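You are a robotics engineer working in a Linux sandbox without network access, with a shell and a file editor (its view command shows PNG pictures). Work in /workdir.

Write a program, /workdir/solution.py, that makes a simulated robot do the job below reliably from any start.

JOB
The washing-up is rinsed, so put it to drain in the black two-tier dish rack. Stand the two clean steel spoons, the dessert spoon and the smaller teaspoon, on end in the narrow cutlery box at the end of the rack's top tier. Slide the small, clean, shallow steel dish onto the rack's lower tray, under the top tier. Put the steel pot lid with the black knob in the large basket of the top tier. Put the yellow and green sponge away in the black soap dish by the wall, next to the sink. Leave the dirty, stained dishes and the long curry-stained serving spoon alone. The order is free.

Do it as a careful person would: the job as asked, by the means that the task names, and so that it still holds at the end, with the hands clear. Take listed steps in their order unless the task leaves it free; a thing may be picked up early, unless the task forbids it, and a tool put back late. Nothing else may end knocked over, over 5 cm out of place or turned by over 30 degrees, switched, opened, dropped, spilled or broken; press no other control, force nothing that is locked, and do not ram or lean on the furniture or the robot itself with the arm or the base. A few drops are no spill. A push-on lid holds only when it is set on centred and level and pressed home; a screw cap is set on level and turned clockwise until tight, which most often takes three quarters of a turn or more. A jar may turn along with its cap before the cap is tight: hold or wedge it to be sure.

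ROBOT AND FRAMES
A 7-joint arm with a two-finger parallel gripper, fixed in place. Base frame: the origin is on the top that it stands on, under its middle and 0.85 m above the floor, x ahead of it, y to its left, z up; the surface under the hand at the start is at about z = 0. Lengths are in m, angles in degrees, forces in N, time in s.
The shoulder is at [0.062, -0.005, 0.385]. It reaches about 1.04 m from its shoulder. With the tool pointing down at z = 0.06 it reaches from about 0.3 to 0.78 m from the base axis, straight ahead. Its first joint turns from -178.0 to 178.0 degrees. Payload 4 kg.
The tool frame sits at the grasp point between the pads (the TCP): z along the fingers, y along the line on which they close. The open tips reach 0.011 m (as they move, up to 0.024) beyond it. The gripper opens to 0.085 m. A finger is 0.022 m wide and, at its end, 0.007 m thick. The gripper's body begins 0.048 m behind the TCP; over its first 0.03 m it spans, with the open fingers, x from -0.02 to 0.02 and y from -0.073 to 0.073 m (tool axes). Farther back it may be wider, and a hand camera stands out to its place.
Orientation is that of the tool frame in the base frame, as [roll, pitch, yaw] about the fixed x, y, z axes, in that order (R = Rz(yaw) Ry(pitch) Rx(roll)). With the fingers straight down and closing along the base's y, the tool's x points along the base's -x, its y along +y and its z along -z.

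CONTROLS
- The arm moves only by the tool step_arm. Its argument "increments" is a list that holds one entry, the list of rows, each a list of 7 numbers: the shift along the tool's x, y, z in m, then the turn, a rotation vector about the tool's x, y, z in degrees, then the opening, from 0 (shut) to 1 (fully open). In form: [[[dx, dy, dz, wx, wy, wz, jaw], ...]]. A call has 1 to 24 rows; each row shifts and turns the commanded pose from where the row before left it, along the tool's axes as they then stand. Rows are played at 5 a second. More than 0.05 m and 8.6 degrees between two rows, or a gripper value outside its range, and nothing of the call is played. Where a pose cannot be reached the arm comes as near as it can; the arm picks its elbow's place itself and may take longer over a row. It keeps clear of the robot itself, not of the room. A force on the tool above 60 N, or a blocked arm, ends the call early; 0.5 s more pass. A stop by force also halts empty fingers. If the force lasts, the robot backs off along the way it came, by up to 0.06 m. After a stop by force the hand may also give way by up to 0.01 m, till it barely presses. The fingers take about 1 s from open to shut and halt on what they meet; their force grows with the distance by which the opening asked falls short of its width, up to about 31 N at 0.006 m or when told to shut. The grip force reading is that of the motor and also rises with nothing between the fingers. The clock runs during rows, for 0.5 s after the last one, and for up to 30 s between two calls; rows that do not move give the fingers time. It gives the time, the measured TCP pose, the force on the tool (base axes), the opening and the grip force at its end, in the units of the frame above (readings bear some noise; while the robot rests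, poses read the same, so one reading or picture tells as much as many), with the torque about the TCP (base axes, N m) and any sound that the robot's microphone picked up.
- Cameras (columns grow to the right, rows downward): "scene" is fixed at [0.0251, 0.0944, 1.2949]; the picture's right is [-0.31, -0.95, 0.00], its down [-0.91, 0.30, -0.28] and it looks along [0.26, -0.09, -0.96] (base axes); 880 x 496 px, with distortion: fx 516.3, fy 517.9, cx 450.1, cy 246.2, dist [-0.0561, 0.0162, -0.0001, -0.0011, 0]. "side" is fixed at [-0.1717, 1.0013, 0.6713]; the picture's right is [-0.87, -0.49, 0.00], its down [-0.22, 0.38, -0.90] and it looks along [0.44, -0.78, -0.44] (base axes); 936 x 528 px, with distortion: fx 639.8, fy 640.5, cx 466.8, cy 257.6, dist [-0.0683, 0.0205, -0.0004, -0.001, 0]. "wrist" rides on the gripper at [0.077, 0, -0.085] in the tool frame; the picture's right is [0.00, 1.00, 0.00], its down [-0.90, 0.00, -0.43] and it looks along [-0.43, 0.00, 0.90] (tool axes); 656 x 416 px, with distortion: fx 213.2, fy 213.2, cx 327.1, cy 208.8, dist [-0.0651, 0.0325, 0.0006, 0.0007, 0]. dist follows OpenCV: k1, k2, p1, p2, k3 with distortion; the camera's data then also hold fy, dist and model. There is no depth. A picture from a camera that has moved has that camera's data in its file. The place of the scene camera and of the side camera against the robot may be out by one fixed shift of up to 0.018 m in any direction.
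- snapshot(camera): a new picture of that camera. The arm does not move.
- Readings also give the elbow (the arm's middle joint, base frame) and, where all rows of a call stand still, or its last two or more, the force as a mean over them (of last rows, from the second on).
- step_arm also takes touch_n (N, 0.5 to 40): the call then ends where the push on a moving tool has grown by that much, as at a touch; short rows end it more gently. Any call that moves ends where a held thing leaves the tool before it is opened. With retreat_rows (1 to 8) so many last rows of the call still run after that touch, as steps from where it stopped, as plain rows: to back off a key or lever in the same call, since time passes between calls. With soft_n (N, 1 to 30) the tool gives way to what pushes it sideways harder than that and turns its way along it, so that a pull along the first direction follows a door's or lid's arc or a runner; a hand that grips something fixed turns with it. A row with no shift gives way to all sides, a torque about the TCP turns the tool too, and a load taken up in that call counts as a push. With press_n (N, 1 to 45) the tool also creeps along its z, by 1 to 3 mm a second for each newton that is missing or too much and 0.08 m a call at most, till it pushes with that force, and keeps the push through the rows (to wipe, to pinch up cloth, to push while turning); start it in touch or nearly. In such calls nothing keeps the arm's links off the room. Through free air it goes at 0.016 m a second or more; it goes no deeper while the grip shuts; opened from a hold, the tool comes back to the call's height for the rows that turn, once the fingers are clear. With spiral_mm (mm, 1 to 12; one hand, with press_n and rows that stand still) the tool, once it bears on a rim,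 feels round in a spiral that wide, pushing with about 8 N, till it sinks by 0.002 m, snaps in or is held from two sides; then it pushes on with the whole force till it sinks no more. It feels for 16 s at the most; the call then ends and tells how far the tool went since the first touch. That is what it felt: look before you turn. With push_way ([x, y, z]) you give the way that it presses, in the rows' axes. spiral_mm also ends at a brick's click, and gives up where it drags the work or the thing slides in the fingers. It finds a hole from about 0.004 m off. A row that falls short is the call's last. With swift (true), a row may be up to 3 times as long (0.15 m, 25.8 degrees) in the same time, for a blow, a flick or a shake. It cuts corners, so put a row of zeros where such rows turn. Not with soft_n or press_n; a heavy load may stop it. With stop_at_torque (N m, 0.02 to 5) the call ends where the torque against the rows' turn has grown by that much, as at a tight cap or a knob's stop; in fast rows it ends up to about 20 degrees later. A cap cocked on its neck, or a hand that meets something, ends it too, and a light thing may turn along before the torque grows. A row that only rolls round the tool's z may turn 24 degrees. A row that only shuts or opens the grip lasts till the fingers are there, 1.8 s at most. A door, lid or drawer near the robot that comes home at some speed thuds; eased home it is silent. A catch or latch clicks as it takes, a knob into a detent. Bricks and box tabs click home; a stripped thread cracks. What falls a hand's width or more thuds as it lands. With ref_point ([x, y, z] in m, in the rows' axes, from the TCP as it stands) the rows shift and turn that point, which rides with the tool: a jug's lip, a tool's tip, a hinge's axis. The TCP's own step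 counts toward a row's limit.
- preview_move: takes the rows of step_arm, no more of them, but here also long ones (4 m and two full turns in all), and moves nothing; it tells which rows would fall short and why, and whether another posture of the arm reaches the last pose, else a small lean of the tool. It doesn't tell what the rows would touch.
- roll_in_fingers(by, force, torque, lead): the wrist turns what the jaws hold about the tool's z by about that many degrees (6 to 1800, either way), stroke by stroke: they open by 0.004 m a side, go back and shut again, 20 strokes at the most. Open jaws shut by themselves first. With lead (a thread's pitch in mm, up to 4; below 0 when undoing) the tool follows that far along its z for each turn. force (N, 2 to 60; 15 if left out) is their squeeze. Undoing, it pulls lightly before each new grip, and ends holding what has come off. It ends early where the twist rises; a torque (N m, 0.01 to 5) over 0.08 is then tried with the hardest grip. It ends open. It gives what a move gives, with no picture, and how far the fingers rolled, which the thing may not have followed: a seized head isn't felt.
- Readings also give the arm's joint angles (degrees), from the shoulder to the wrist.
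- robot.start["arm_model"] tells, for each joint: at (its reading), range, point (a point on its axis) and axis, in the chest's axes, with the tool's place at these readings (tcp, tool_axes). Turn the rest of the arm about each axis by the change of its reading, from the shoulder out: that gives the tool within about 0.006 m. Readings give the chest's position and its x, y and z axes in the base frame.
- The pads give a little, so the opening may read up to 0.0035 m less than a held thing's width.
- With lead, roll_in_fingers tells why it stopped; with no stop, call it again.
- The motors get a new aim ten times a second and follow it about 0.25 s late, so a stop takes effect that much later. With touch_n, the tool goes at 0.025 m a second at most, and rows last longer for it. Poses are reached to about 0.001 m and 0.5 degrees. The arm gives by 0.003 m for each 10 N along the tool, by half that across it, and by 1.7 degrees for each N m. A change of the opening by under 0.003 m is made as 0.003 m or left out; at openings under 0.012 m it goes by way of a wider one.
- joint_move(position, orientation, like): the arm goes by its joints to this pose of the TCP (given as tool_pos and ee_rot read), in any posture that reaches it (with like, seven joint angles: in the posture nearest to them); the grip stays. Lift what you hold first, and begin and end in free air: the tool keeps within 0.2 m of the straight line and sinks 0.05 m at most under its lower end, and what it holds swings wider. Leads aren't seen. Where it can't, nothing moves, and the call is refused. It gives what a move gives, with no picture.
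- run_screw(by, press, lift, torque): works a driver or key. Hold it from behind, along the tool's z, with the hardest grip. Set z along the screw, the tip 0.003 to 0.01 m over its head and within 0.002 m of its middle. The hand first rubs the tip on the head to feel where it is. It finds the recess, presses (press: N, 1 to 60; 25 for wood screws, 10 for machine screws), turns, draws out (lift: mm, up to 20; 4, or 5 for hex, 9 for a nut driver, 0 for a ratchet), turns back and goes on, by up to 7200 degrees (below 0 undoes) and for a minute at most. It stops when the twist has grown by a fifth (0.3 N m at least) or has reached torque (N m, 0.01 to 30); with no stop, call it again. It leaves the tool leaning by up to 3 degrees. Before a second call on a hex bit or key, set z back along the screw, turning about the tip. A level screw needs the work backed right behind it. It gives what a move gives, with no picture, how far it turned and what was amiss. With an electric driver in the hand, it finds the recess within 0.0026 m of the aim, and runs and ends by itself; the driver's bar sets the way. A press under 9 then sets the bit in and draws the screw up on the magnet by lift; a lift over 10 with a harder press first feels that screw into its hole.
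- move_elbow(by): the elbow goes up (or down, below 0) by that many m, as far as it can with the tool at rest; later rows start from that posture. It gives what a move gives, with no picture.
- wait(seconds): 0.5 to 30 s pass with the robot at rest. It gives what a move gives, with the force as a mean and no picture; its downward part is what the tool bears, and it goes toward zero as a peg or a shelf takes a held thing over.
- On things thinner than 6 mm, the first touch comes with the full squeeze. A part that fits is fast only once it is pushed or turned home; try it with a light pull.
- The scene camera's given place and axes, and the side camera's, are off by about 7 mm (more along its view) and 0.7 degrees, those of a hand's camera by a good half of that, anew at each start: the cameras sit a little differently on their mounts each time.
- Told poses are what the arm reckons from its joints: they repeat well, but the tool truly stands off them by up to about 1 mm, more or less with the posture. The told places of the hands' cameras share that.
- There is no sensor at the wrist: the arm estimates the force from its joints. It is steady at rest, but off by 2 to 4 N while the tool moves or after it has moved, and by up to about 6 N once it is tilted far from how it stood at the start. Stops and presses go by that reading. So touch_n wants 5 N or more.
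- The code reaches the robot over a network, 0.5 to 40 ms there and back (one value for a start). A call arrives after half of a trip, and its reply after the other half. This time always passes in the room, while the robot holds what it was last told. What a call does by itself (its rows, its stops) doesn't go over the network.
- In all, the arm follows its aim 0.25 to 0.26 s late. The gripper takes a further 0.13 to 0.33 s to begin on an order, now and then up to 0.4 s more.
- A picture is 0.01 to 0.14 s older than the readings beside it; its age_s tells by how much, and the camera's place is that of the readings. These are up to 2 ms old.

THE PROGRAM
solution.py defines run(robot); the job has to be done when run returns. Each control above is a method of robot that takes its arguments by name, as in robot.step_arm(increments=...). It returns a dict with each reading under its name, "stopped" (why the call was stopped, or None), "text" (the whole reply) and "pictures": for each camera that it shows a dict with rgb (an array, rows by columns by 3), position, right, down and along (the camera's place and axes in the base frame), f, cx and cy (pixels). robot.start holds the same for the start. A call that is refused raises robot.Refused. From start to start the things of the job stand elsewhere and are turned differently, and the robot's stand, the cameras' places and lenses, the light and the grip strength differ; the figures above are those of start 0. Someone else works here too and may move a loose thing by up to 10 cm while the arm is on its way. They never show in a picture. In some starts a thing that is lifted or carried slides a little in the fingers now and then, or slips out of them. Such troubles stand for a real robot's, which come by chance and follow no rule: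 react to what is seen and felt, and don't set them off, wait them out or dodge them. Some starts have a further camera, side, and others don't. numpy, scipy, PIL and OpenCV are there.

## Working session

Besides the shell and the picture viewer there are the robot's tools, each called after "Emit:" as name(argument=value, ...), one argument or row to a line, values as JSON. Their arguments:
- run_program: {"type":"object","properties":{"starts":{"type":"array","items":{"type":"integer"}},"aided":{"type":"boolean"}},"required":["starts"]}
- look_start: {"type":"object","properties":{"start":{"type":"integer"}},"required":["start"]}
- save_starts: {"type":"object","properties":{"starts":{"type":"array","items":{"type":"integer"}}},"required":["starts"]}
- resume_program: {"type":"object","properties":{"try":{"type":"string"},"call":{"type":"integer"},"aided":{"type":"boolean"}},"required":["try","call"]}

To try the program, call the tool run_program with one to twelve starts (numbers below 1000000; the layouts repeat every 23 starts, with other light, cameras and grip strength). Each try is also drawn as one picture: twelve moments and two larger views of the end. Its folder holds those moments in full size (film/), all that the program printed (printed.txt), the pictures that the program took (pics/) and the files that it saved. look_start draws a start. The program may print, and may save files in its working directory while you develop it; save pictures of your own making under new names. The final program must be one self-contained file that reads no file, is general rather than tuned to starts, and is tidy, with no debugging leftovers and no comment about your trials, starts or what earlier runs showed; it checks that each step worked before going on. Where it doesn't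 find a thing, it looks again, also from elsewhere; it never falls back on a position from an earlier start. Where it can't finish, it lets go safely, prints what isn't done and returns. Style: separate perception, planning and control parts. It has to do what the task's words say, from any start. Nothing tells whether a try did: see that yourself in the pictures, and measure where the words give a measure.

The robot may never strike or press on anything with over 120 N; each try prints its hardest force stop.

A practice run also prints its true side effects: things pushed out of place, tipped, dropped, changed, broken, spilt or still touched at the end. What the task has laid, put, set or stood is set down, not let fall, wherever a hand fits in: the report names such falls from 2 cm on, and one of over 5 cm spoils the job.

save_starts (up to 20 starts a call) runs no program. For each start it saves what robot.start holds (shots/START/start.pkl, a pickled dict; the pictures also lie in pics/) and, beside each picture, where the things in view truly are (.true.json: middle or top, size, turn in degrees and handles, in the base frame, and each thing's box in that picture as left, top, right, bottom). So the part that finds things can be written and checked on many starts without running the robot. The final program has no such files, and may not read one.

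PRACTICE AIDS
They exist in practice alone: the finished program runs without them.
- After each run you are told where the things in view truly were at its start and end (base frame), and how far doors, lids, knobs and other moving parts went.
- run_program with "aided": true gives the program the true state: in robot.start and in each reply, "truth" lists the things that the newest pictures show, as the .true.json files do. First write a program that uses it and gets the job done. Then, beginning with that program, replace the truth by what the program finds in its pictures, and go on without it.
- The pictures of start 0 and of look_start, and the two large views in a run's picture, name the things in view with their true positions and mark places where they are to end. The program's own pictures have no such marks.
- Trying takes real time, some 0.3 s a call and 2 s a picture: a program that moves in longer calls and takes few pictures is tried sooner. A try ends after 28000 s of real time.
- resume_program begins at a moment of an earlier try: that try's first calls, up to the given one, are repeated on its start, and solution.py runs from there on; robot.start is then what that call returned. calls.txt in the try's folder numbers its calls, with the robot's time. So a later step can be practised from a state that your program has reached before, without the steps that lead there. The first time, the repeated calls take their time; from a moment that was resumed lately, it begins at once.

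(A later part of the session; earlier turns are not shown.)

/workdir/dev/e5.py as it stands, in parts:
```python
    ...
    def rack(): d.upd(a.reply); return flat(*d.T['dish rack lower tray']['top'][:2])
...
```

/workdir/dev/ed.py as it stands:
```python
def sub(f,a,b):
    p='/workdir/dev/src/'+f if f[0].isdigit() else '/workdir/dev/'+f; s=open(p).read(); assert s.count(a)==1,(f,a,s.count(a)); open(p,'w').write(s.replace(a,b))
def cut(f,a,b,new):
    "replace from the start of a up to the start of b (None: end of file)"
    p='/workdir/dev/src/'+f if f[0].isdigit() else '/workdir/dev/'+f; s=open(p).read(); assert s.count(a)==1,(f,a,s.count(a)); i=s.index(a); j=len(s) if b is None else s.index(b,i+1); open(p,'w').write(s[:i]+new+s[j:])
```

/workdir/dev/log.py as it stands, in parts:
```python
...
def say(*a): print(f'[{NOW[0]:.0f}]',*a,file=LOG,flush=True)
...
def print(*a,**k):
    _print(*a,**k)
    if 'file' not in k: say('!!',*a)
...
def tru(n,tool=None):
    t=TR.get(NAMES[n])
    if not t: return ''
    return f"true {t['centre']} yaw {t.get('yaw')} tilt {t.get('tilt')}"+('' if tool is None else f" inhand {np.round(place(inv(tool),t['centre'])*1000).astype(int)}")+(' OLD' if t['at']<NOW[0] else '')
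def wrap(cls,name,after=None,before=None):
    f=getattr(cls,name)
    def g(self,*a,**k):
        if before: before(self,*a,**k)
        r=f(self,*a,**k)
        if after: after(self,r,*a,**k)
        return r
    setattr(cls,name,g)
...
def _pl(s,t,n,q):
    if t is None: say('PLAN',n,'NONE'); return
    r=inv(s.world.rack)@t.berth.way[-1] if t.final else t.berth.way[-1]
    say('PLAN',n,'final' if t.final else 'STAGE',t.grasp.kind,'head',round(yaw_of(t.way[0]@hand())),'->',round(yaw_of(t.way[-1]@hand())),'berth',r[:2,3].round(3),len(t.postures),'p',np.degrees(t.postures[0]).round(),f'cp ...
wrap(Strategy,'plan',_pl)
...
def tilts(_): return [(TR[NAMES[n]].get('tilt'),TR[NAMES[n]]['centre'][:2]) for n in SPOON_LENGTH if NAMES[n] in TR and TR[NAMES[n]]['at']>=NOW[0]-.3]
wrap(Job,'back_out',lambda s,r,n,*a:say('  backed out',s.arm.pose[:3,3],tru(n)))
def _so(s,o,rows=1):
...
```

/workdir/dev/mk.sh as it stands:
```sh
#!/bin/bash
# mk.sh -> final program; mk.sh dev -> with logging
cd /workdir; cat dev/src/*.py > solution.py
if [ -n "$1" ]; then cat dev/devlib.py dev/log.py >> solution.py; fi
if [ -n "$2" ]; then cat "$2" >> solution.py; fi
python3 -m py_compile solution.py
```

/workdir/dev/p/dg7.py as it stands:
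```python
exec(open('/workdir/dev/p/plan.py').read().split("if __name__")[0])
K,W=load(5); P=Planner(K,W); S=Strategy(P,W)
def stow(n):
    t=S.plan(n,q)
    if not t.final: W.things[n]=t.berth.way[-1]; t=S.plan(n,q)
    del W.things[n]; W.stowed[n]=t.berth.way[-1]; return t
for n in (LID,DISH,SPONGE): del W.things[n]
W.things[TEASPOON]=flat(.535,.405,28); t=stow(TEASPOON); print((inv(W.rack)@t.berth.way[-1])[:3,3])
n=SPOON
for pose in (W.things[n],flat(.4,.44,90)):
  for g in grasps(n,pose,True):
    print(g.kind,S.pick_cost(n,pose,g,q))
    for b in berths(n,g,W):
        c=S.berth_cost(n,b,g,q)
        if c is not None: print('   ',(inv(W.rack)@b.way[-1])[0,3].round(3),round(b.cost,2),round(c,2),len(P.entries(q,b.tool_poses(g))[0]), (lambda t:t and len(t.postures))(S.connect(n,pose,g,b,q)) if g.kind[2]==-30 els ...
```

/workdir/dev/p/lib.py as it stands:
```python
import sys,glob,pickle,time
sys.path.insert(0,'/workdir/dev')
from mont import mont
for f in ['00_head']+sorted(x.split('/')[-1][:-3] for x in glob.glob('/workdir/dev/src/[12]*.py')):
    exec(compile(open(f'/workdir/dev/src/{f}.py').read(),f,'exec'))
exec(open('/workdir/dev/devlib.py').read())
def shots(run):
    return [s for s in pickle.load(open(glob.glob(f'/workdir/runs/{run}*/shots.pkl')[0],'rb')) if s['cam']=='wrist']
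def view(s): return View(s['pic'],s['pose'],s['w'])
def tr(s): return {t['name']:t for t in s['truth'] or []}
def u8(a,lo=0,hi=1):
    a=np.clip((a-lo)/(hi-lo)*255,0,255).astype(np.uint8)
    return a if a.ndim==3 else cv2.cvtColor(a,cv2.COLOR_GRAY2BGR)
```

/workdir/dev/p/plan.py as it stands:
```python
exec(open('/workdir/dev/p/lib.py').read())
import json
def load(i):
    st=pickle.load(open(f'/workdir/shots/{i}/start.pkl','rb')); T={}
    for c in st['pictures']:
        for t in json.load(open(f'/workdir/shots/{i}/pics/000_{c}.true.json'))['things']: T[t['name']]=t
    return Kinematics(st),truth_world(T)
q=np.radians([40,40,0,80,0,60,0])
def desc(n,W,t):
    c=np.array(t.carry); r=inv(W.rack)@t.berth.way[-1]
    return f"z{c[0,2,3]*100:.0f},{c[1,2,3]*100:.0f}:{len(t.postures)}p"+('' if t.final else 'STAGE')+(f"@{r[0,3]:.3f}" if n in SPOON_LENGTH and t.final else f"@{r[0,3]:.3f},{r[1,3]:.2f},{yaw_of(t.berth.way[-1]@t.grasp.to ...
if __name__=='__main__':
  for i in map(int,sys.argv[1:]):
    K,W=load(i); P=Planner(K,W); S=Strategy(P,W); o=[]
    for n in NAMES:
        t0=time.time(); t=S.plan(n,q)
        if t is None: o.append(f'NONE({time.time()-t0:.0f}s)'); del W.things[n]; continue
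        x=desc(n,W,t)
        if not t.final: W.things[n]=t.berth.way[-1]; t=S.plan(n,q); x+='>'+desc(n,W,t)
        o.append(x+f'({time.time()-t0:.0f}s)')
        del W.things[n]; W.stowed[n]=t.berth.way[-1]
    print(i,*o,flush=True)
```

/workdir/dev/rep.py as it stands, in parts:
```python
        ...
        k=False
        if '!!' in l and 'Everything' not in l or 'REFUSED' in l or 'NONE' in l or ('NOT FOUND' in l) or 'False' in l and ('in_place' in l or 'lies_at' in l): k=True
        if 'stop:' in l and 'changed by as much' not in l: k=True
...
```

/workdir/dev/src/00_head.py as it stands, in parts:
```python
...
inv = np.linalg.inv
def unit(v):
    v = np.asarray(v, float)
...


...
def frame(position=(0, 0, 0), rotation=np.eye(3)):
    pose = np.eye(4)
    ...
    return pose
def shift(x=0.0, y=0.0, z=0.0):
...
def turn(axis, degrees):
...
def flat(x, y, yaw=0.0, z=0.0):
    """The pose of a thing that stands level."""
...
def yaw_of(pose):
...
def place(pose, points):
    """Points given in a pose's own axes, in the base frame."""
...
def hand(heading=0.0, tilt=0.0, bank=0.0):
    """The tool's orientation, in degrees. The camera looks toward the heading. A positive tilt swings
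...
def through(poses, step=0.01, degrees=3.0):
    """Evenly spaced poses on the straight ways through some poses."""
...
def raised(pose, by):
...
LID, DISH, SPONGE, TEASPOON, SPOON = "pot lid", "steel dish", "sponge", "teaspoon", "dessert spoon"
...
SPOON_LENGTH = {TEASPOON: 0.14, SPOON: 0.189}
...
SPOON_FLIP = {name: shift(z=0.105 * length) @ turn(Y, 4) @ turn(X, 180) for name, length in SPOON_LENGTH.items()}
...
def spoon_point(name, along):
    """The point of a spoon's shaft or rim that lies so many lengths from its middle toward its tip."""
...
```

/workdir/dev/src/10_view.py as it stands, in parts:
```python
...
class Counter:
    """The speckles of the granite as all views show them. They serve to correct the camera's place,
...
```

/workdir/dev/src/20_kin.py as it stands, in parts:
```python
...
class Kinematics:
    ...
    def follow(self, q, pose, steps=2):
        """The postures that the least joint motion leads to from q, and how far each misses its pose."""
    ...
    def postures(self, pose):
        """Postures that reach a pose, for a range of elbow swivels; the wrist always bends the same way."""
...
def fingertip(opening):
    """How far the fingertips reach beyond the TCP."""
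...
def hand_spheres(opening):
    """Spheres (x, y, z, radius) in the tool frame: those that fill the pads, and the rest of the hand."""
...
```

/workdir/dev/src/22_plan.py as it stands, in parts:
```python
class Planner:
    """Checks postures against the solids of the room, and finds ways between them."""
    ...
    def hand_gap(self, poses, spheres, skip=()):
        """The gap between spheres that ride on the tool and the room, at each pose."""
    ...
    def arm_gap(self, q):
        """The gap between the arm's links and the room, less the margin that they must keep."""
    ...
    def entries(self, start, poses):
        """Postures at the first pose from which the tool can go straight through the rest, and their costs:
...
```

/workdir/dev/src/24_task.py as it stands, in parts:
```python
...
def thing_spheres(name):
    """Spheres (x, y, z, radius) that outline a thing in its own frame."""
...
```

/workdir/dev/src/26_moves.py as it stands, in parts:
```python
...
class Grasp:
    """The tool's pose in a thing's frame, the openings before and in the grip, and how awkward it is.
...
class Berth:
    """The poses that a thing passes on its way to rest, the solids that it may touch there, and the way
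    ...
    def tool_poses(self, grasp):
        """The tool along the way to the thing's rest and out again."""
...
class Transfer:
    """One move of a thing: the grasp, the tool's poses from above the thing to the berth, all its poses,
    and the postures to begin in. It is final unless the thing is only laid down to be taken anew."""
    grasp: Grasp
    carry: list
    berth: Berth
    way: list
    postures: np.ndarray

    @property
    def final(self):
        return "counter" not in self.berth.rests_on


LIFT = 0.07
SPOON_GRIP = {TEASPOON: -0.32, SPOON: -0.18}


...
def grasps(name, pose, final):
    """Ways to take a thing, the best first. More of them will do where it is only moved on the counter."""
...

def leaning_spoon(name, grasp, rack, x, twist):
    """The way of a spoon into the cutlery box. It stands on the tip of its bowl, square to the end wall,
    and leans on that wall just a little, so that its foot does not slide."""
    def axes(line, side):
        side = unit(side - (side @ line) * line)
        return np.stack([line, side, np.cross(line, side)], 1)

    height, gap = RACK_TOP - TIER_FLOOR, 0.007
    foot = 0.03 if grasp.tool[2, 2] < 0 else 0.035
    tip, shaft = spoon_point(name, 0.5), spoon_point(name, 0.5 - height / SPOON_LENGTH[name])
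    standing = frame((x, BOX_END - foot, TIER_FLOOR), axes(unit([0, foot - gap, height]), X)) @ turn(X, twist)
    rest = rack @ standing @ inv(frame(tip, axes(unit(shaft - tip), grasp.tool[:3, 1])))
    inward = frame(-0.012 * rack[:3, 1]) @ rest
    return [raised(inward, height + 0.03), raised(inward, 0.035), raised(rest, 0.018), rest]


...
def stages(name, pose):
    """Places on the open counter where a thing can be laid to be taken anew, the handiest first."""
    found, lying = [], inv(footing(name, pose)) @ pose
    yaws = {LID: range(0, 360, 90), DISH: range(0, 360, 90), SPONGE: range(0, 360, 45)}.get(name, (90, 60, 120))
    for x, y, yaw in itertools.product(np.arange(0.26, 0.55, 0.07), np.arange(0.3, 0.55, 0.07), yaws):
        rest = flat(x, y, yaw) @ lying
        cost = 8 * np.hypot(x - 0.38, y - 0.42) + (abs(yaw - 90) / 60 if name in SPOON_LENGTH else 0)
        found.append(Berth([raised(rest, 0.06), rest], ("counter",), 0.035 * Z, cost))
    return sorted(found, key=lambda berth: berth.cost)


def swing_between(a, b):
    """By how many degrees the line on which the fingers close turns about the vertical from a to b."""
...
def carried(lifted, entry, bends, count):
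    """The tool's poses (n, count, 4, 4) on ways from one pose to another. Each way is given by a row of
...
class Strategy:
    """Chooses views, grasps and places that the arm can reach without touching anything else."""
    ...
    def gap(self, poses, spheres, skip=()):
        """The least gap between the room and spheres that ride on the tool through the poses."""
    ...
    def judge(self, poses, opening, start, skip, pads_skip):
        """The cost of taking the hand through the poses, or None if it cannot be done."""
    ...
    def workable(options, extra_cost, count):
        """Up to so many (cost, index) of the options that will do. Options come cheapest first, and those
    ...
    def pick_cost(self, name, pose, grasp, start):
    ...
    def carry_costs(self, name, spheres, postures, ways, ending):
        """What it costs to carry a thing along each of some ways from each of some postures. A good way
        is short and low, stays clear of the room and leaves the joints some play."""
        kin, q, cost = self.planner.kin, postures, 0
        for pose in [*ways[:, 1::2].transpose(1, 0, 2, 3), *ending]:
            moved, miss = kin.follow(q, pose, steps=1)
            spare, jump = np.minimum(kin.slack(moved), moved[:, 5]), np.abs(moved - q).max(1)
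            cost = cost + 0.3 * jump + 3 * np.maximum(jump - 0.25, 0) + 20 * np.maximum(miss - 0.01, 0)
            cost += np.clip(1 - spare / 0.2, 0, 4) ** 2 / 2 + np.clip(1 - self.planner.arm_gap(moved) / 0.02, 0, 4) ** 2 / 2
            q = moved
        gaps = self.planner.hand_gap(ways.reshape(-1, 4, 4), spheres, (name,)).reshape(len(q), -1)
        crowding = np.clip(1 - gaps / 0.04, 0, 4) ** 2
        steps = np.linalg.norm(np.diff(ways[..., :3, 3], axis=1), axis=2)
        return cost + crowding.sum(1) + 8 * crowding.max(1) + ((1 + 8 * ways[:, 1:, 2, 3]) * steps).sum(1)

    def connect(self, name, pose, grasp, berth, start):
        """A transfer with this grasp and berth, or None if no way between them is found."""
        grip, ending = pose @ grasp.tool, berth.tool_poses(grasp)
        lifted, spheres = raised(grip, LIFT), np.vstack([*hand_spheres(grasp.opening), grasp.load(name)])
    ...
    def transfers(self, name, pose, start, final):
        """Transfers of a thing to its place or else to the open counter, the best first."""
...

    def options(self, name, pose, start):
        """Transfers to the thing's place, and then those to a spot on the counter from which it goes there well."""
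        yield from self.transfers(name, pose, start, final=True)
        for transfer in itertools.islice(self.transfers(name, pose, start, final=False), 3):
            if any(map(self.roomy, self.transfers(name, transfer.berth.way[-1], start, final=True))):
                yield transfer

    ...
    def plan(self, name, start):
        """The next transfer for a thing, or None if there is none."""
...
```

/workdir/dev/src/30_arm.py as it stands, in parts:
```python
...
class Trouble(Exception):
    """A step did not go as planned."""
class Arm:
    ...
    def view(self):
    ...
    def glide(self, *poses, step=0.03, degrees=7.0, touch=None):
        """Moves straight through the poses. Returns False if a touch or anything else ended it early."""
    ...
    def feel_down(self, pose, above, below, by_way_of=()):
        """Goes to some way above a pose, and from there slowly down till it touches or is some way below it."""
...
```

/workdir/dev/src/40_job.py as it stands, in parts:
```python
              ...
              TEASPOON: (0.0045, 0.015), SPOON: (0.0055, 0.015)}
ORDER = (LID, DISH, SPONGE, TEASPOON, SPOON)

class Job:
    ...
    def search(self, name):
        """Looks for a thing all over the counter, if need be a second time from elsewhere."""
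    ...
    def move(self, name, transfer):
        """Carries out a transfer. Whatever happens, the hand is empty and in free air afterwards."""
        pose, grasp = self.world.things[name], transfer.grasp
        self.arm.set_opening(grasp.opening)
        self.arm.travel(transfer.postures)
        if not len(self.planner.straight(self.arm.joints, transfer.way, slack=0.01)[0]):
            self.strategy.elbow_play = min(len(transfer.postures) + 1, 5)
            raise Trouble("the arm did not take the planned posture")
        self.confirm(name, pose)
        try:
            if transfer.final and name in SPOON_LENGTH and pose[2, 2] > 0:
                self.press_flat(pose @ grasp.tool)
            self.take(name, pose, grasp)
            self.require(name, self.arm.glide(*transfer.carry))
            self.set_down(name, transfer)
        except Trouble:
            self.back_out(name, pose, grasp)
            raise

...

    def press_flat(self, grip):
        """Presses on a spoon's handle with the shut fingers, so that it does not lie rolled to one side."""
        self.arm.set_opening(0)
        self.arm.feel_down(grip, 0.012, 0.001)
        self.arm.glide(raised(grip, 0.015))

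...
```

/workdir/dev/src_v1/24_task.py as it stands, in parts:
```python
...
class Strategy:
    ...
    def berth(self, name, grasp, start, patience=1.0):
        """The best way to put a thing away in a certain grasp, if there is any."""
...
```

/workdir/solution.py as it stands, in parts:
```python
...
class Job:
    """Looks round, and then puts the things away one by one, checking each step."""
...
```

```bash
cd /workdir; sed -i 's/    print(g.kind,S.pick_cost(n,pose,g,q))/    pc=S.pick_cost(n,pose,g,q); print(g.kind,pc)\n    if pc is None: continue/' dev/p/dg7.py; sed -i 's/^n=SPOON/n=SPOON; W.stowed[TEASPOON]=shift(.012)@W.stowed[TEASPOON]/' dev/p/dg7.py; python3 dev/p/dg7.py; cat dev/p/dg.py | head -30
```

```text
[-0.096   0.2091  0.249 ]
(-0.18, 180, -30) None
(-0.18, 180, -20) None
(-0.18, 180, -40) None
(-0.18, 180, -30) 0.3525008426239454
    -0.036 0.0 0.88 8 None
    -0.024 0.36 0.99 7 None
    -0.048 0.36 1.28 8 None
    -0.012 0.72 1.13 7 None
    0.0 1.08 1.35 6 7
    -0.034 1.43 0.49 11 None
    0.012 1.44 1.65 5 7
    -0.022 1.79 0.45 11 None
    -0.046 1.79 0.93 11 None
    -0.01 2.15 0.45 11 9
    0.002 2.51 0.47 11 10
    0.014 2.87 0.49 11 10
    0.026 3.23 0.51 11 9
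    0.038 3.59 0.55 10 9
    0.05 3.95 0.6 10 9
(-0.18, 180, -20) 0.3434266989541587
    -0.036 0.0 1.28 6 
    -0.024 0.36 1.47 5 
    -0.048 0.36 1.64 6 
    -0.012 0.72 1.8 4 
    0.0 1.08 2.66 2 
    -0.034 1.43 0.74 9 
    -0.022 1.79 0.57 9 
    -0.046 1.79 1.04 10 
    -0.01 2.15 0.59 9 
    0.002 2.51 0.59 9 
    0.014 2.87 0.61 9 
    0.026 3.23 0.63 9 
    0.038 3.59 0.68 9 
    0.05 3.95 0.74 9 
(-0.18, 180, -40) 0.6316630026930895
    -0.036 0.0 0.85 10 
    -0.024 0.36 0.85 9 
    -0.048 0.36 1.31 10 
    -0.012 0.72 1.09 9 
    0.0 1.08 1.95 9 
    -0.034 1.43 0.8 12 
    -0.022 1.79 0.76 12 
    -0.046 1.79 1.23 12 
    -0.01 2.15 0.8 12 
    0.002 2.51 0.84 12 
    0.014 2.87 0.86 12 
    0.026 3.23 0.84 12 
    0.038 3.59 1.22 12 
    0.05 3.95 2.04 12 
exec(open('/workdir/dev/p/plan.py').read().split("if __name__")[0])
K,W=load(int(sys.argv[1])); P=Planner(K,W); S=Strategy(P,W); print(W.rack[:2,3])
def why(q,poses):
    out=[]
    for q0 in q:
        last=q0[None]; seq=through(poses,.04,8); r='ok'
        for i,p in enumerate(seq):
            m,miss=K.follow(last,p); sl=np.minimum(m-K.limits[:,0],K.limits[:,1]-m)[0]
            if miss[0]>.002: r='miss'
            elif sl.min()<P.LIMIT_SLACK: r=f'q{sl.argmin()+1}'
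            elif m[0,5]<P.LIMIT_SLACK: r='flip'
            elif P.arm_gap(m)[0]<-.005: r='gap'
            elif abs(m-last).max()>.45: r='jump'
            if r!='ok': r+=f'@{i}/{len(seq)}'; break
            last=m
        out.append(r)
    return out
for n in (DISH,TEASPOON):
    pose=W.things[n]; G=grasps(n,pose,True); pk=S.workable(G,lambda g:S.pick_cost(n,pose,g,q),8); print(n,pose[:2,3],yaw_of(pose).round())
    for c,i in pk[:4]:
        g=G[i]; Q=P.entries(q,[pose@g.tool])[0]; print('  pick',round(c,2),g.kind,round(yaw_of(pose@g.tool@hand())),len(Q),np.degrees(Q[0]).round())
    if not pk: continue
    g=G[pk[0][1]]; B=berths(n,g,W); bs=S.workable(B,lambda b:S.berth_cost(n,b,g,q),6)
    for c,i in bs[:4]:
        b=B[i]; Q=P.entries(q,b.tool_poses(g))[0]; print('  berth',round(c,2),(inv(W.rack)@b.way[-1])[:2,3],round(yaw_of(b.way[-1]@g.tool@hand())),len(Q),np.degrees(Q[0]).round(),np.degrees(Q[:,2]).round())
    if not bs:
        for b in B[:3]: e=b.tool_poses(g); print('   ',S.gap(e[:-1],g.load(n),(n,*b.rests_on)),why(K.postures(e[0]),e))
        continue
    b=B[bs[0][1]]; e=b.tool_poses(g); L=raised(pose@g.tool,LIFT)
    for gates in lanes(n,L,e[0],W)[-2:]:
```

```bash
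cd /workdir; cat > dev/p/why.py <<'E'
import collections
def why(q,poses):
    out=[]
    for q0 in q:
        last=q0[None]; seq=through(poses,.04,8); r='ok'
        for i,p in enumerate(seq):
            m,miss=K.follow(last,p); sl=np.minimum(m-K.limits[:,0],K.limits[:,1]-m)[0]
            if miss[0]>.002: r='miss'
            elif sl.min()<P.LIMIT_SLACK: r=f'q{sl.argmin()+1}'
            elif m[0,5]<P.LIMIT_SLACK: r='flip'
            elif P.arm_gap(m)[0]<-.005: r='gap'
            elif abs(m-last).max()>.45: r='jump'
            if r!='ok': r+=f'@{i}/{len(seq)}'; break
            last=m
        out.append(r)
    return dict(collections.Counter(out).most_common(4))
def connect(self,name,pose,grasp,berth,start):
    grip, ending = pose @ grasp.tool, berth.tool_poses(grasp)
    lifted, spheres = raised(grip, LIFT), np.vstack([*hand_spheres(grasp.opening), grasp.load(name)])
    old=least; rec={}
    def l2(c,*a,**k):
        r=old(c,*a,**k); rec['c']=c(r[None])[0]; rec['r']=r; return r
    globals()['least']=l2; t=C0(self,name,pose,grasp,berth,start); globals()['least']=old
    carry=list(carried(lifted,ending[0],rec['r'][None],3)[0]); w=through([lifted,*carry]); gaps=P.hand_gap(w,spheres,(name,))
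    print(' ',grasp.kind,round(yaw_of(grip@hand())),'->',round(yaw_of(ending[0]@hand())),ending[0][:2,3].round(2),'cost',rec['c'].round(1),'long' if rec['r'][0]>.8 else '','gap',gaps.min().round(3),f'{gaps.argmin()}/{len(w)}',f'OK {len(t.postures)}' if t else why(K.postures(lifted),[lifted,*carry,*ending]),flush=True)
    return t
C0=Strategy.connect; Strategy.connect=connect
E
cat > dev/p/dg7.py <<'E'
exec(open('/workdir/dev/p/plan.py').read().split("if __name__")[0])
K,W=load(5); P=Planner(K,W); S=Strategy(P,W)
for n in (LID,DISH,SPONGE): del W.things[n]
W.things[TEASPOON]=flat(.535,.405,28); t=S.plan(TEASPOON,q); del W.things[TEASPOON]; W.stowed[TEASPOON]=shift(.012)@t.berth.way[-1]
exec(open('/workdir/dev/p/why.py').read())
print(S.plan(SPOON,q) is None)
E
python3 dev/p/dg7.py
```

```text
  (-0.1, 180, 0) -92 -> -90 [0.4  0.42] cost 0.5 long gap 0.051 8/21 OK 19
  (-0.18, 180, -30) -90 -> -90 [0.56 0.1 ] cost 8.3 long gap 0.001 57/63 {'ok': 8, 'miss@1/27': 4, 'q6@12/27': 2, 'jump@1/27': 2}
  (-0.18, 180, -30) -90 -> -90 [0.57 0.1 ] cost 8.1 long gap 0.006 65/71 {'ok': 6, 'jump@1/28': 4, 'miss@1/28': 4, 'q6@10/28': 3}
  (-0.18, 180, -20) -90 -> -90 [0.56 0.09] cost 8.3 long gap 0.003 62/67 {'ok': 11, 'q6@13/28': 3, 'q6@14/28': 2, 'q6@12/28': 2}
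  (-0.18, 180, -40) -90 -> -90 [0.56 0.1 ] cost 8.9  gap 0.0 66/72 {'ok': 9, 'flip@1/30': 3, 'miss@1/30': 2, 'q6@14/30': 1}
  (-0.18, 180, -30) -90 -> -90 [0.54 0.1 ] cost 9.8  gap -0.001 64/69 {'ok': 7, 'miss@1/28': 5, 'jump@1/28': 3, 'q6@14/28': 2}
  (-0.18, 180, -30) -90 -> -90 [0.58 0.1 ] cost 10.4 long gap 0.006 60/67 {'ok': 7, 'miss@1/28': 4, 'jump@1/28': 3, 'q6@11/28': 2}
  (-0.18, 180, -40) -90 -> -90 [0.57 0.1 ] cost 8.7 long gap 0.002 63/69 {'ok': 9, 'flip@1/29': 3, 'jump@2/29': 2, 'miss@1/29': 2}
  (-0.18, 180, -30) -90 -> -72 [0.55 0.09] cost 8.1  gap 0.002 64/70 {'ok': 10, 'miss@1/28': 3, 'jump@1/28': 2, 'q6@11/28': 2}
  (-0.1, 0, 0) 88 -> 90 [0.4  0.42] cost 0.5 long gap 0.032 0/22 OK 13
  (-0.18, 180, -30) -90 -> -90 [0.56 0.1 ] cost 8.3 long gap 0.001 57/63 {'ok': 8, 'miss@1/27': 4, 'q6@12/27': 2, 'jump@1/27': 2}
  (-0.18, 180, -30) -90 -> -90 [0.57 0.1 ] cost 8.1 long gap 0.006 65/71 {'ok': 6, 'jump@1/28': 4, 'miss@1/28': 4, 'q6@10/28': 3}
  (-0.18, 180, -20) -90 -> -90 [0.56 0.09] cost 8.3 long gap 0.003 62/67 {'ok': 11, 'q6@13/28': 3, 'q6@14/28': 2, 'q6@12/28': 2}
  (-0.18, 180, -40) -90 -> -90 [0.56 0.1 ] cost 8.9  gap 0.0 66/72 {'ok': 9, 'flip@1/30': 3, 'miss@1/30': 2, 'q6@14/30': 1}
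  (-0.18, 180, -30) -90 -> -90 [0.54 0.1 ] cost 9.8  gap -0.001 64/69 {'ok': 7, 'miss@1/28': 5, 'jump@1/28': 3, 'q6@14/28': 2}
  (-0.18, 180, -30) -90 -> -90 [0.58 0.1 ] cost 10.4 long gap 0.006 60/67 {'ok': 7, 'miss@1/28': 4, 'jump@1/28': 3, 'q6@11/28': 2}
  (-0.18, 180, -40) -90 -> -90 [0.57 0.1 ] cost 8.7 long gap 0.002 63/69 {'ok': 9, 'flip@1/29': 3, 'jump@2/29': 2, 'miss@1/29': 2}
  (-0.18, 180, -30) -90 -> -72 [0.55 0.09] cost 8.1  gap 0.002 64/70 {'ok': 10, 'miss@1/28': 3, 'jump@1/28': 2, 'q6@11/28': 2}
  (-0.1, 180, 0) -92 -> -90 [0.33 0.42] cost 0.5 long gap 0.044 17/24 OK 17
  (-0.18, 180, -30) -90 -> -90 [0.56 0.1 ] cost 8.5 long gap -0.0 59/65 {'ok': 7, 'miss@1/27': 7, 'flip@1/27': 2, 'q6@11/27': 2}
  (-0.18, 180, -30) -90 -> -90 [0.57 0.1 ] cost 8.2  gap 0.004 62/68 {'ok': 7, 'miss@1/28': 7, 'flip@1/28': 2, 'q7@0/28': 1}
  (-0.18, 180, -20) -90 -> -90 [0.56 0.09] cost 8.3 long gap 0.003 59/64 {'ok': 7, 'miss@1/27': 6, 'q6@11/27': 3, 'jump@1/27': 1}
  (-0.18, 180, -40) -90 -> -90 [0.56 0.1 ] cost 8.8  gap -0.0 62/68 {'ok': 7, 'miss@2/29': 4, 'flip@2/29': 3, 'q7@0/29': 2}
  (-0.18, 180, -30) -90 -> -90 [0.54 0.1 ] cost 10.2  gap 0.001 67/72 {'ok': 7, 'miss@1/28': 6, 'flip@1/28': 2, 'q6@13/28': 2}
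  (-0.18, 180, -40) -90 -> -90 [0.57 0.1 ] cost 9.7 long gap 0.003 61/68 {'ok': 6, 'flip@2/30': 4, 'q6@12/30': 2, 'q7@0/30': 2}
  (-0.18, 180, -30) -90 -> -90 [0.58 0.1 ] cost 8.6  gap 0.009 58/65 {'ok': 6, 'miss@1/27': 6, 'q6@10/27': 4, 'flip@1/27': 2}
  (-0.18, 180, -20) -90 -> -90 [0.57 0.09] cost 8.0  gap 0.006 67/73 {'ok': 6, 'miss@1/29': 5, 'q6@12/29': 4, 'q6@14/29': 1}
True
```

```bash
cd /workdir/dev; python3 - <<'E'
from ed import *
sub('40_job.py','ORDER = (LID, DISH, SPONGE, TEASPOON, SPOON)','ORDER = (LID, DISH, SPONGE, SPOON, TEASPOON)')
sub('26_moves.py','''        return "counter" not in self.berth.rests_on
''','''        return "counter" not in self.berth.rests_on

    @property
    def dragged(self):
        return self.grasp.opening == 0
''')
sub('26_moves.py','''It is final unless the thing is only laid down to be taken anew."""''','''It is final unless the thing is only moved on the counter to be taken anew."""''')
sub('26_moves.py','''def leaning_spoon(''','''def fingertip_holds(name, pose):
    """Ways to press on a spoon with an edge of the shut fingertips, the best first."""
    found = []
    alongs = (-0.3, 0.33, -0.43, -0.1) if pose[2, 2] > 0 else (0.3, 0.15)
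    for (rank, along), heading, tilt in itertools.product(enumerate(alongs), range(0, 360, 30), (-12, -27, -42, -55)):
        spot = place(pose, spoon_point(name, along) * [1, 1, 0.5 if along > 0.2 else 1])
        tool = shift(*spot) @ hand(heading, tilt) @ shift(0.01, 0, -fingertip(0))
        found.append(Grasp(inv(pose) @ tool, 0, 0, 0.3 * rank - tilt / 30, (along, heading, tilt)))
    return sorted(found, key=lambda grasp: grasp.cost)


def leaning_spoon(''')
sub('26_moves.py','''LIFT = 0.07
''','''LIFT = 0.07
OPEN_COUNTER = np.array([0.38, 0.42, 0])
''')
sub('26_moves.py','np.hypot(x - 0.38, y - 0.42)','np.linalg.norm(rest[:2, 3] - OPEN_COUNTER[:2])')
cut('26_moves.py','        crowding = np.clip(1 - gaps / 0.04','    def connect','''        crowding = np.clip(1 - gaps / 0.04, 0, 4) ** 2
        cost += crowding.sum(1) + 8 * crowding.max(1) + 800 * np.clip(0.02 - gaps.min(1), 0, 0.02)
        turns = np.linalg.norm(np.diff(ways[..., :3, :3], axis=1), axis=(2, 3))
        steps = np.maximum(np.linalg.norm(np.diff(ways[..., :3, 3], axis=1), axis=2), 0.17 * turns)
        return cost + ((1 + 10 * ways[:, 1:, 2, 3]) * steps).sum(1)

''')
cut('26_moves.py','    def options(self',None,'''    def drags(self, name, pose, start):
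        """Transfers that draw a spoon toward the open counter under the fingertips, for where no grasp fits."""
        holds = fingertip_holds(name, pose)
        body = thing_spheres(name)
        room = min(self.gap([pose], body, (name, "counter")) - 0.002, 0.01)
        toward = unit(OPEN_COUNTER - pose[:3, 3] * [1, 1, 0])
        for _, index in self.workable(holds, lambda hold: self.pick_cost(name, pose, hold, start), 8):
            for length, veer in itertools.product((0.1, 0.06), (0, 30, -30, 60, -60, 85, -85)):
                berth = Berth([frame(length * place(turn(Z, veer), toward)) @ pose], ("counter",), 0.03 * Z)
                grip, end = pose @ holds[index].tool, berth.way[-1] @ holds[index].tool
                way = [raised(grip, LIFT), grip, end, raised(end, 0.04)]
                if (self.gap([pose, *berth.way], body, (name, "counter")) > room
                        and self.judge(way, 0, start, (name,), ("counter",)) is not None):
                    yield Transfer(holds[index], way[2:], berth, way, self.planner.entries(start, way)[0])

    def options(self, name, pose, start):
        """Transfers to the thing's place, and then those to a spot on the counter from which it goes there well."""
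        yield from self.transfers(name, pose, start, final=True)
        for transfer in itertools.islice(self.transfers(name, pose, start, final=False), 3):
            onward = self.transfers(name, transfer.berth.way[-1], start, final=True)
            if any(self.is_easy(name, step) for step in onward):
                yield transfer

    def is_easy(self, name, transfer):
        """Whether a transfer leaves the elbow enough play, and does not swing a spoon far round high up."""
        swings = name in SPOON_LENGTH and transfer.final and abs(swing_between(transfer.way[0], transfer.carry[-1])) > 110
        return len(transfer.postures) >= self.elbow_play and not swings

    def plan(self, name, start):
        """The next transfer for a thing, or None if there is none."""
        pose, awkward = self.world.things[name], None
        for transfer in self.options(name, pose, start):
            if self.is_easy(name, transfer):
                return transfer
            awkward = awkward or transfer
        if awkward is None and name in SPOON_LENGTH:
            return next(self.drags(name, pose, start), None)
        return awkward
''')
sub('40_job.py','''            if transfer.final and name in SPOON_LENGTH and pose[2, 2] > 0:
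''','''            if transfer.dragged:
                return self.drag(name, pose, transfer)
            if transfer.final and name in SPOON_LENGTH and pose[2, 2] > 0:
''')
sub('40_job.py','''    def press_flat(''','''    def drag(self, name, pose, transfer):
        """Presses on a spoon with the shut fingers and draws it along the counter."""
        arm, grip = self.arm, pose @ transfer.grasp.tool
        arm.feel_down(grip, 0.016, 0.01)
        if not arm.stopped or arm.pose[2, 3] > grip[2, 3] + 0.014:
            raise Trouble("the fingers did not come down on it")
        end, clear = transfer.carry
        pressed = raised(arm.trail[-1], -0.0012)
        if not arm.glide(pressed, raised(end, (pressed - grip)[2, 3]), step=0.005, touch=20):
            raise Trouble("something is in its way")
        self.world.things[name] = transfer.berth.way[-1]
        arm.glide(clear)

    def press_flat(''')
sub('log.py',"'final' if t.final else 'STAGE'","'final' if t.final else 'DRAG' if t.dragged else 'STAGE'")
sub('log.py',"wrap(Job,'back_out'","wrap(Job,'drag',lambda s,r,n,p,t:(s.arm.view(),say('  dragged',n,'want',t.berth.way[-1][:2,3],tru(n))))\nwrap(Job,'back_out'")
sub('rep.py',"'REFUSED' in l or","'REFUSED' in l or 'DRAG' in l or 'dragged' in l or")
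sub('rep.py'," or 'pressed' in l and re.search(r'\\(([3-9]|[1-9]\\d),',l)"," or 'pressed' in l and re.search(r'->.*\\(([7-9]|[12]\\d),',l)")
E
cd ..; dev/mk.sh dev
cat > dev/p/mc.py <<'E'
exec(open('/workdir/dev/p/plan.py').read().split("if __name__")[0])
# mc.py mode seed count
mode=sys.argv[1]; rng=np.random.default_rng(int(sys.argv[2]))
def kind(t): return 'NONE' if t is None else ('final' if t.final else 'drag' if t.dragged else 'stage')+str(len(t.postures))
for it in range(int(sys.argv[3])):
    i=int(rng.integers(23)); K,W=load(i); P=Planner(K,W); S=Strategy(P,W)
    order=[LID,DISH,SPONGE,SPOON,TEASPOON]
    n=[SPOON,TEASPOON][rng.integers(2)] if mode in 'se' else order[int(mode)]
    for m in order[:order.index(n)]:
        del W.things[m]
        if m==SPOON: g=grasps(m,flat(.4,.44,90),True)[0]; W.stowed[m]=leaning_spoon(m,g,W.rack,-.036,0)[-1]
    p0=W.things.pop(n)
    while True:
        if mode=='s': pose=flat(rng.uniform(.15,W.back),rng.uniform(W.rack[1,3]+.25,.68),rng.uniform(0,360))
        elif mode=='e': pose=flat(rng.uniform(.35,W.back),W.rack[1,3]+rng.uniform(.255,.36),rng.uniform(0,360))
        else: a=rng.uniform(0,7); r=rng.uniform(.05,.1); pose=shift(r*np.cos(a),r*np.sin(a))@p0@turn(Z,rng.uniform(-25,25))
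        if mode in 'se' and rng.random()<.3: pose=pose@SPOON_FLIP[n]
        sp=thing_spheres(n)
        if P.hand_gap([pose],sp,('counter',))[0]>(0.002 if mode in 'se' else .01) and pose[0,3]>.12+W.back-.802: break
    W.things[n]=pose; o=[]; t0=time.time()
    for k in range(4):
        t=S.plan(n,q); o.append(kind(t))
        if t is None or not t.dragged: break
        W.things[n]=t.berth.way[-1]
    print(i,n[:4],pose[:2,3].round(3),round(yaw_of(pose)),'flip' if pose[2,2]<0 else '',*o,f'{time.time()-t0:.0f}s',flush=True)
E
export OMP_NUM_THREADS=1 OPENBLAS_NUM_THREADS=1
timeout 560 python3 dev/p/mc.py e 1 25 > /tmp/a.txt 2>&1 & timeout 560 python3 dev/p/mc.py s 2 25 > /tmp/b.txt 2>&1; wait; paste /tmp/a.txt /tmp/b.txt
```

```text
10 teas [0.541 0.204] 147  stage11 3s	19 dess [0.345 0.574] 33  stage16 16s
1 dess [0.545 0.17 ] -14  final4 3s	18 teas [0.263 0.143] 99  stage10 10s
6 teas [0.475 0.084] -11  drag11 final4 4s	7 teas [0.248 0.358] -119  stage11 18s
6 dess [0.632 0.149] -139  stage13 3s	5 teas [0.376 0.402] -39  stage19 20s
9 dess [0.589 0.115] 22  stage19 3s	22 dess [0.753 0.379] -110 flip drag13 stage19 4s
17 teas [0.581 0.196] 53  stage18 4s	10 dess [0.282 0.614] -115  stage13 3s
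1 teas [0.383 0.157] -50  stage18 20s	13 teas [0.415 0.381] -146  stage17 17s
7 dess [0.714 0.218] 54  stage19 3s	4 dess [0.732 0.461] -61  drag19 stage19 4s
7 teas [0.541 0.179] 9  stage10 4s	2 teas [0.371 0.409] 78 flip final6 2s
10 teas [0.724 0.21 ] -122 flip stage10 4s	11 dess [0.573 0.344] -37  stage19 18s
15 teas [0.435 0.154] 23  stage19 4s	10 dess [0.278 0.21 ] 65  stage18 3s
10 dess [0.398 0.183] 137  stage13 4s	3 dess [0.163 0.585] 36  stage12 15s
11 teas [0.523 0.158] -132  stage15 19s	12 dess [0.554 0.373] -23  stage19 16s
6 dess [0.596 0.088] -1 flip drag19 final5 4s	1 teas [0.522 0.375] -13 flip final4 2s
3 dess [0.383 0.144] -85  stage16 17s	2 teas [0.69  0.175] 21  stage11 3s
17 dess [0.553 0.156] 40 flip stage19 4s	8 dess [0.358 0.092] 140  stage6 3s
9 dess [0.417 0.168] 145 flip stage13 3s	17 teas [0.347 0.46 ] 103  final11 2s
14 teas [0.406 0.144] 68  final4 4s	10 teas [0.739 0.604] -74 flip drag6 drag19 stage19 4s
21 dess [0.513 0.184] 137  stage17 3s	17 teas [0.401 0.366] -70  stage18 18s
16 teas [0.357 0.119] -10 flip stage12 4s	17 teas [0.667 0.343] -9  final4 4s
11 teas [0.472 0.172] 94  stage15 4s	1 teas [0.176 0.608] -159  final9 7s
4 teas [0.714 0.183] 131  stage14 4s	14 dess [0.508 0.241] 38 flip final3 2s
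9 dess [0.552 0.106] 172 flip drag19 final7 2s	0 teas [0.587 0.228] 93  stage13 4s
8 dess [0.594 0.148] -169  stage17 3s	12 teas [0.227 0.66 ] -20 flip stage16 8s
12 dess [0.434 0.138] -155 flip stage10 15s	9 teas [0.385 0.493] 31  stage19 16s
```

```bash
cd /workdir
grep -c "def drags" solution.py; awk '$2>428 && $2<436' runs/027_start11/calls.txt
export OMP_NUM_THREADS=1 OPENBLAS_NUM_THREADS=1
(timeout 280 python3 dev/p/mc.py 0 1 25; timeout 280 python3 dev/p/mc.py 1 1 25) > /tmp/a.txt 2>&1 & timeout 560 python3 dev/p/mc.py 2 2 45 > /tmp/b.txt 2>&1; wait; for f in /tmp/a.txt /tmp/b.txt; do wc -l < $f; grep -o "final[0-9]*\|stage[0-9]*\|NONE" $f | sort | uniq -c | tr '\n' ' '; grep "NONE\|Error" $f; done
```

```text
1
165 430.1 s step_arm
166 432.5 s step_arm
50
      1 NONE       5 final10       3 final11       2 final12       3 final13       5 final14       1 final15       2 final16       5 final17       3 final19       1 final3       1 final4       2 final5       3 final6       4 final7       4 final8       5 final9 8 pot  [0.645 0.406] 13  NONE 17s
45
      6 NONE       1 final10       3 final11       2 final12       2 final13       5 final14       1 final15       3 final18       2 final19       2 final4       1 final5       2 final8       1 stage13       2 stage17      11 stage19       1 stage4 18 spon [0.656 0.618] 176  NONE 50s
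13 spon [0.757 0.614] 89  NONE 0s
18 spon [0.672 0.618] 165  NONE 46s
18 spon [0.689 0.623] -177  NONE 46s
18 spon [0.657 0.616] 179  NONE 45s
18 spon [0.529 0.553] 171  NONE 60s
```

```bash
cd /workdir; cat > dev/p/dg8.py <<'E'
exec(open('/workdir/dev/p/plan.py').read().split("if __name__")[0])
K,W=load(int(sys.argv[1])); P=Planner(K,W); S=Strategy(P,W)
order=[LID,DISH,SPONGE,SPOON,TEASPOON]; n=order[int(sys.argv[2])]
for m in order[:order.index(n)]: del W.things[m]
print(W.back,W.right,W.rack[:2,3],W.things[n][:2,3],round(yaw_of(W.things[n])))
if len(sys.argv)>3: W.things[n]=flat(*map(float,sys.argv[3:6]))
exec(open('/workdir/dev/p/why.py').read())
t=S.plan(n,q); print(t and (t.final,len(t.postures)))
E
export OMP_NUM_THREADS=1 OPENBLAS_NUM_THREADS=1
python3 dev/p/dg8.py 8 0 .645 .406 13 > /tmp/a.txt & python3 dev/p/dg8.py 18 2 .529 .553 171 > /tmp/b.txt; wait; cut -c1-170 /tmp/a.txt | head -16;  cut -c1-170 /tmp/b.txt | head -22
```

```text
0.802 -0.45300000000000007 [ 0.599 -0.188] [0.636 0.344] 0
  (0,) -167 -> 180 [ 0.6  -0.24] cost 6.9  gap 0.025 36/87 {'gap@9/31': 13, 'gap@8/31': 5, 'gap@7/31': 1}
  (0,) 163 -> 150 [ 0.6  -0.24] cost 6.9  gap 0.025 36/87 {'gap@9/31': 13, 'gap@8/31': 5, 'gap@7/31': 1}
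  (0,) -137 -> -150 [ 0.6  -0.24] cost 6.9  gap 0.025 36/87 {'gap@9/31': 13, 'gap@8/31': 5, 'gap@7/31': 1}
  (0,) 133 -> 120 [ 0.6  -0.24] cost 6.9  gap 0.025 36/87 {'gap@9/31': 13, 'gap@8/31': 5, 'gap@7/31': 1}
  (0,) -107 -> -120 [ 0.6  -0.24] cost 6.9  gap 0.025 36/87 {'gap@9/31': 13, 'gap@8/31': 5, 'gap@7/31': 1}
  (0,) 163 -> 180 [ 0.6  -0.24] cost 5.1 long gap 0.045 45/100 OK 16
(True, 16)
0.752 -0.403 [ 0.546 -0.138] [0.62  0.582] 159
  (0, 0, 0) 171 -> -180 [ 0.04 -0.28] cost 12.0  gap 0.013 52/113 {'miss@1/35': 19}
  (0, 0, 0) -9 -> 0 [ 0.04 -0.28] cost 28.9  gap 0.009 109/110 {'miss@1/34': 19}
  (0, 0, 0) 171 -> 165 [ 0.04 -0.28] cost 11.7  gap 0.016 51/111 {'miss@1/35': 19}
  (0, 0, 0) -9 -> -15 [ 0.04 -0.28] cost 13.2 long gap 0.011 117/118 {'miss@1/37': 19}
  (0, 0, 0) 171 -> -165 [ 0.04 -0.28] cost 10.6  gap 0.013 59/117 {'miss@1/35': 19}
  (0, 0, 0) -9 -> 15 [ 0.04 -0.28] cost 36.4 long gap 0.004 88/107 {'miss@1/34': 19}
  (0, 0, 0) 171 -> 150 [ 0.04 -0.28] cost 21.4  gap 0.003 50/117 {'miss@1/36': 19}
  (0, 0, 0) -9 -> -30 [ 0.04 -0.28] cost 11.6  gap 0.021 115/116 {'miss@1/36': 19}
  (0, 0, 0) 171 -> -135 [0.4  0.37] cost 0.9  gap 0.037 13/25 OK 8
  (0, 0, 0) -135 -> -180 [ 0.04 -0.28] cost 6.9  gap 0.023 94/95 {'q4@20/31': 6, 'gap@6/31': 3, 'gap@4/31': 2, 'q4@21/31': 2}
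  (0, 0, 0) 45 -> 0 [ 0.04 -0.28] cost 10.5  gap 0.009 95/96 {'gap@28/31': 5, 'flip@27/31': 2, 'miss@27/31': 1, 'q7@0/31': 1}
  (0, 0, 0) -135 -> -165 [ 0.04 -0.28] cost 5.5  gap 0.023 95/96 {'flip@27/31': 7, 'q7@24/31': 3, 'q7@25/31': 2, 'gap@7/31': 1}
  (0, 0, 0) 45 -> 15 [ 0.04 -0.28] cost 10.1  gap 0.009 95/96 {'gap@28/31': 5, 'flip@27/31': 3, 'q7@0/31': 1, 'q7@8/31': 1}
  (0, 0, 0) -135 -> 165 [ 0.04 -0.28] cost 6.5  gap 0.021 34/95 OK 2
  (0, 0, 0) -135 -> -150 [ 0.04 -0.28] cost 6.5  gap 0.021 94/95 OK 2
  (0, 0, 0) 45 -> -15 [ 0.04 -0.28] cost 10.7  gap 0.011 91/92 {'flip@6/30': 6, 'q4@8/30': 5, 'q4@9/30': 4, 'miss@7/30': 2}
  (0, 0, 0) 45 -> 30 [ 0.04 -0.28] cost 11.6  gap 0.012 89/90 {'q4@9/29': 5, 'q4@10/29': 3, 'q7@13/29': 2, 'q7@0/29': 1}
  (0, 0, 0) -9 -> -90 [0.4  0.37] cost 1.0  gap 0.028 15/29 OK 19
  (0, 0, 0) -90 -> 180 [ 0.04 -0.28] cost 7.1  gap 0.023 93/94 {'q4@20/30': 6, 'flip@26/30': 4, 'gap@5/30': 2, 'gap@27/30': 2}
  (0, 0, 0) 90 -> 0 [ 0.04 -0.28] cost 8.9  gap 0.009 99/100 {'flip@28/32': 5, 'gap@7/32': 3, 'gap@29/32': 3, 'gap@8/32': 2}
  (0, 0, 0) -90 -> -165 [ 0.04 -0.28] cost 9.5  gap 0.016 71/101 {'flip@28/32': 7, 'gap@5/32': 2, 'gap@6/32': 2, 'gap@4/32': 1}
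```

Emit:
resume_program(
  try="027_start11",
  call=166,
  aided=true,
)

```text
start 11: the program ran to its end; ended at 1744 s after 528 calls; force stops 0; side effects: none; picture: runs/028_start11/film.png
truly, at the start (base frame, m): spoon middle [0.285, 0.246, 0.009], turned -78.0 degrees; dish rack cutlery box top [0.531, -0.011, 0.179], turned 180.0 degrees; teaspoon middle [0.405, 0.5, 0.007], turned -37.0 degrees; steel chutney dish middle [0.214, 0.454, 0.015], turned -31.0 degrees; dish rack lower tray top [0.531, -0.188, 0.033], turned 180.0 degrees; pot lid middle [0.511, 0.287, 0.028], turned 178.0 degrees; dish rack top basket top [0.531, -0.236, 0.179], turned 180.0 degrees; sponge middle [0.576, 0.51, 0.016]; black soap dish top [0.005, -0.334, 0.004], turned 180.0 degrees
truly, at the end (base frame, m): spoon middle [0.493, 0.035, 0.271], turned -91.0 degrees; dish rack cutlery box top [0.531, -0.012, 0.179], turned 180.0 degrees; teaspoon middle [0.438, 0.032, 0.246], turned -97.0 degrees; steel chutney dish middle [0.464, -0.188, 0.048], turned -142.0 degrees; dish rack lower tray top [0.531, -0.188, 0.033], turned 180.0 degrees; pot lid middle [0.531, -0.235, 0.25], turned 170.0 degrees; dish rack top basket top [0.531, -0.236, 0.179], turned 180.0 degrees; sponge middle [0.035, -0.332, 0.032]; black soap dish top [0.005, -0.334, 0.004], turned 180.0 degrees
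truly, parts that move: sink wall socket switch turns from -7 (shut) to 7 (open) degrees: -7 at the start, -7 to -7 on the way, -7 at the end; left tap handle turns from 0 (shut) to 90 (open) degrees: 0 at the start, 0 to 0 on the way, 0 at the end
Trouble with the dessert spoon: it is not in the hand.
Trouble with the dessert spoon: it is not in the hand.
Not done: the pot lid, because it was not found.
Not done: the steel dish, because it was not found.
Not done: the sponge, because it was not found.
Not done: the teaspoon, because it was not found.
```

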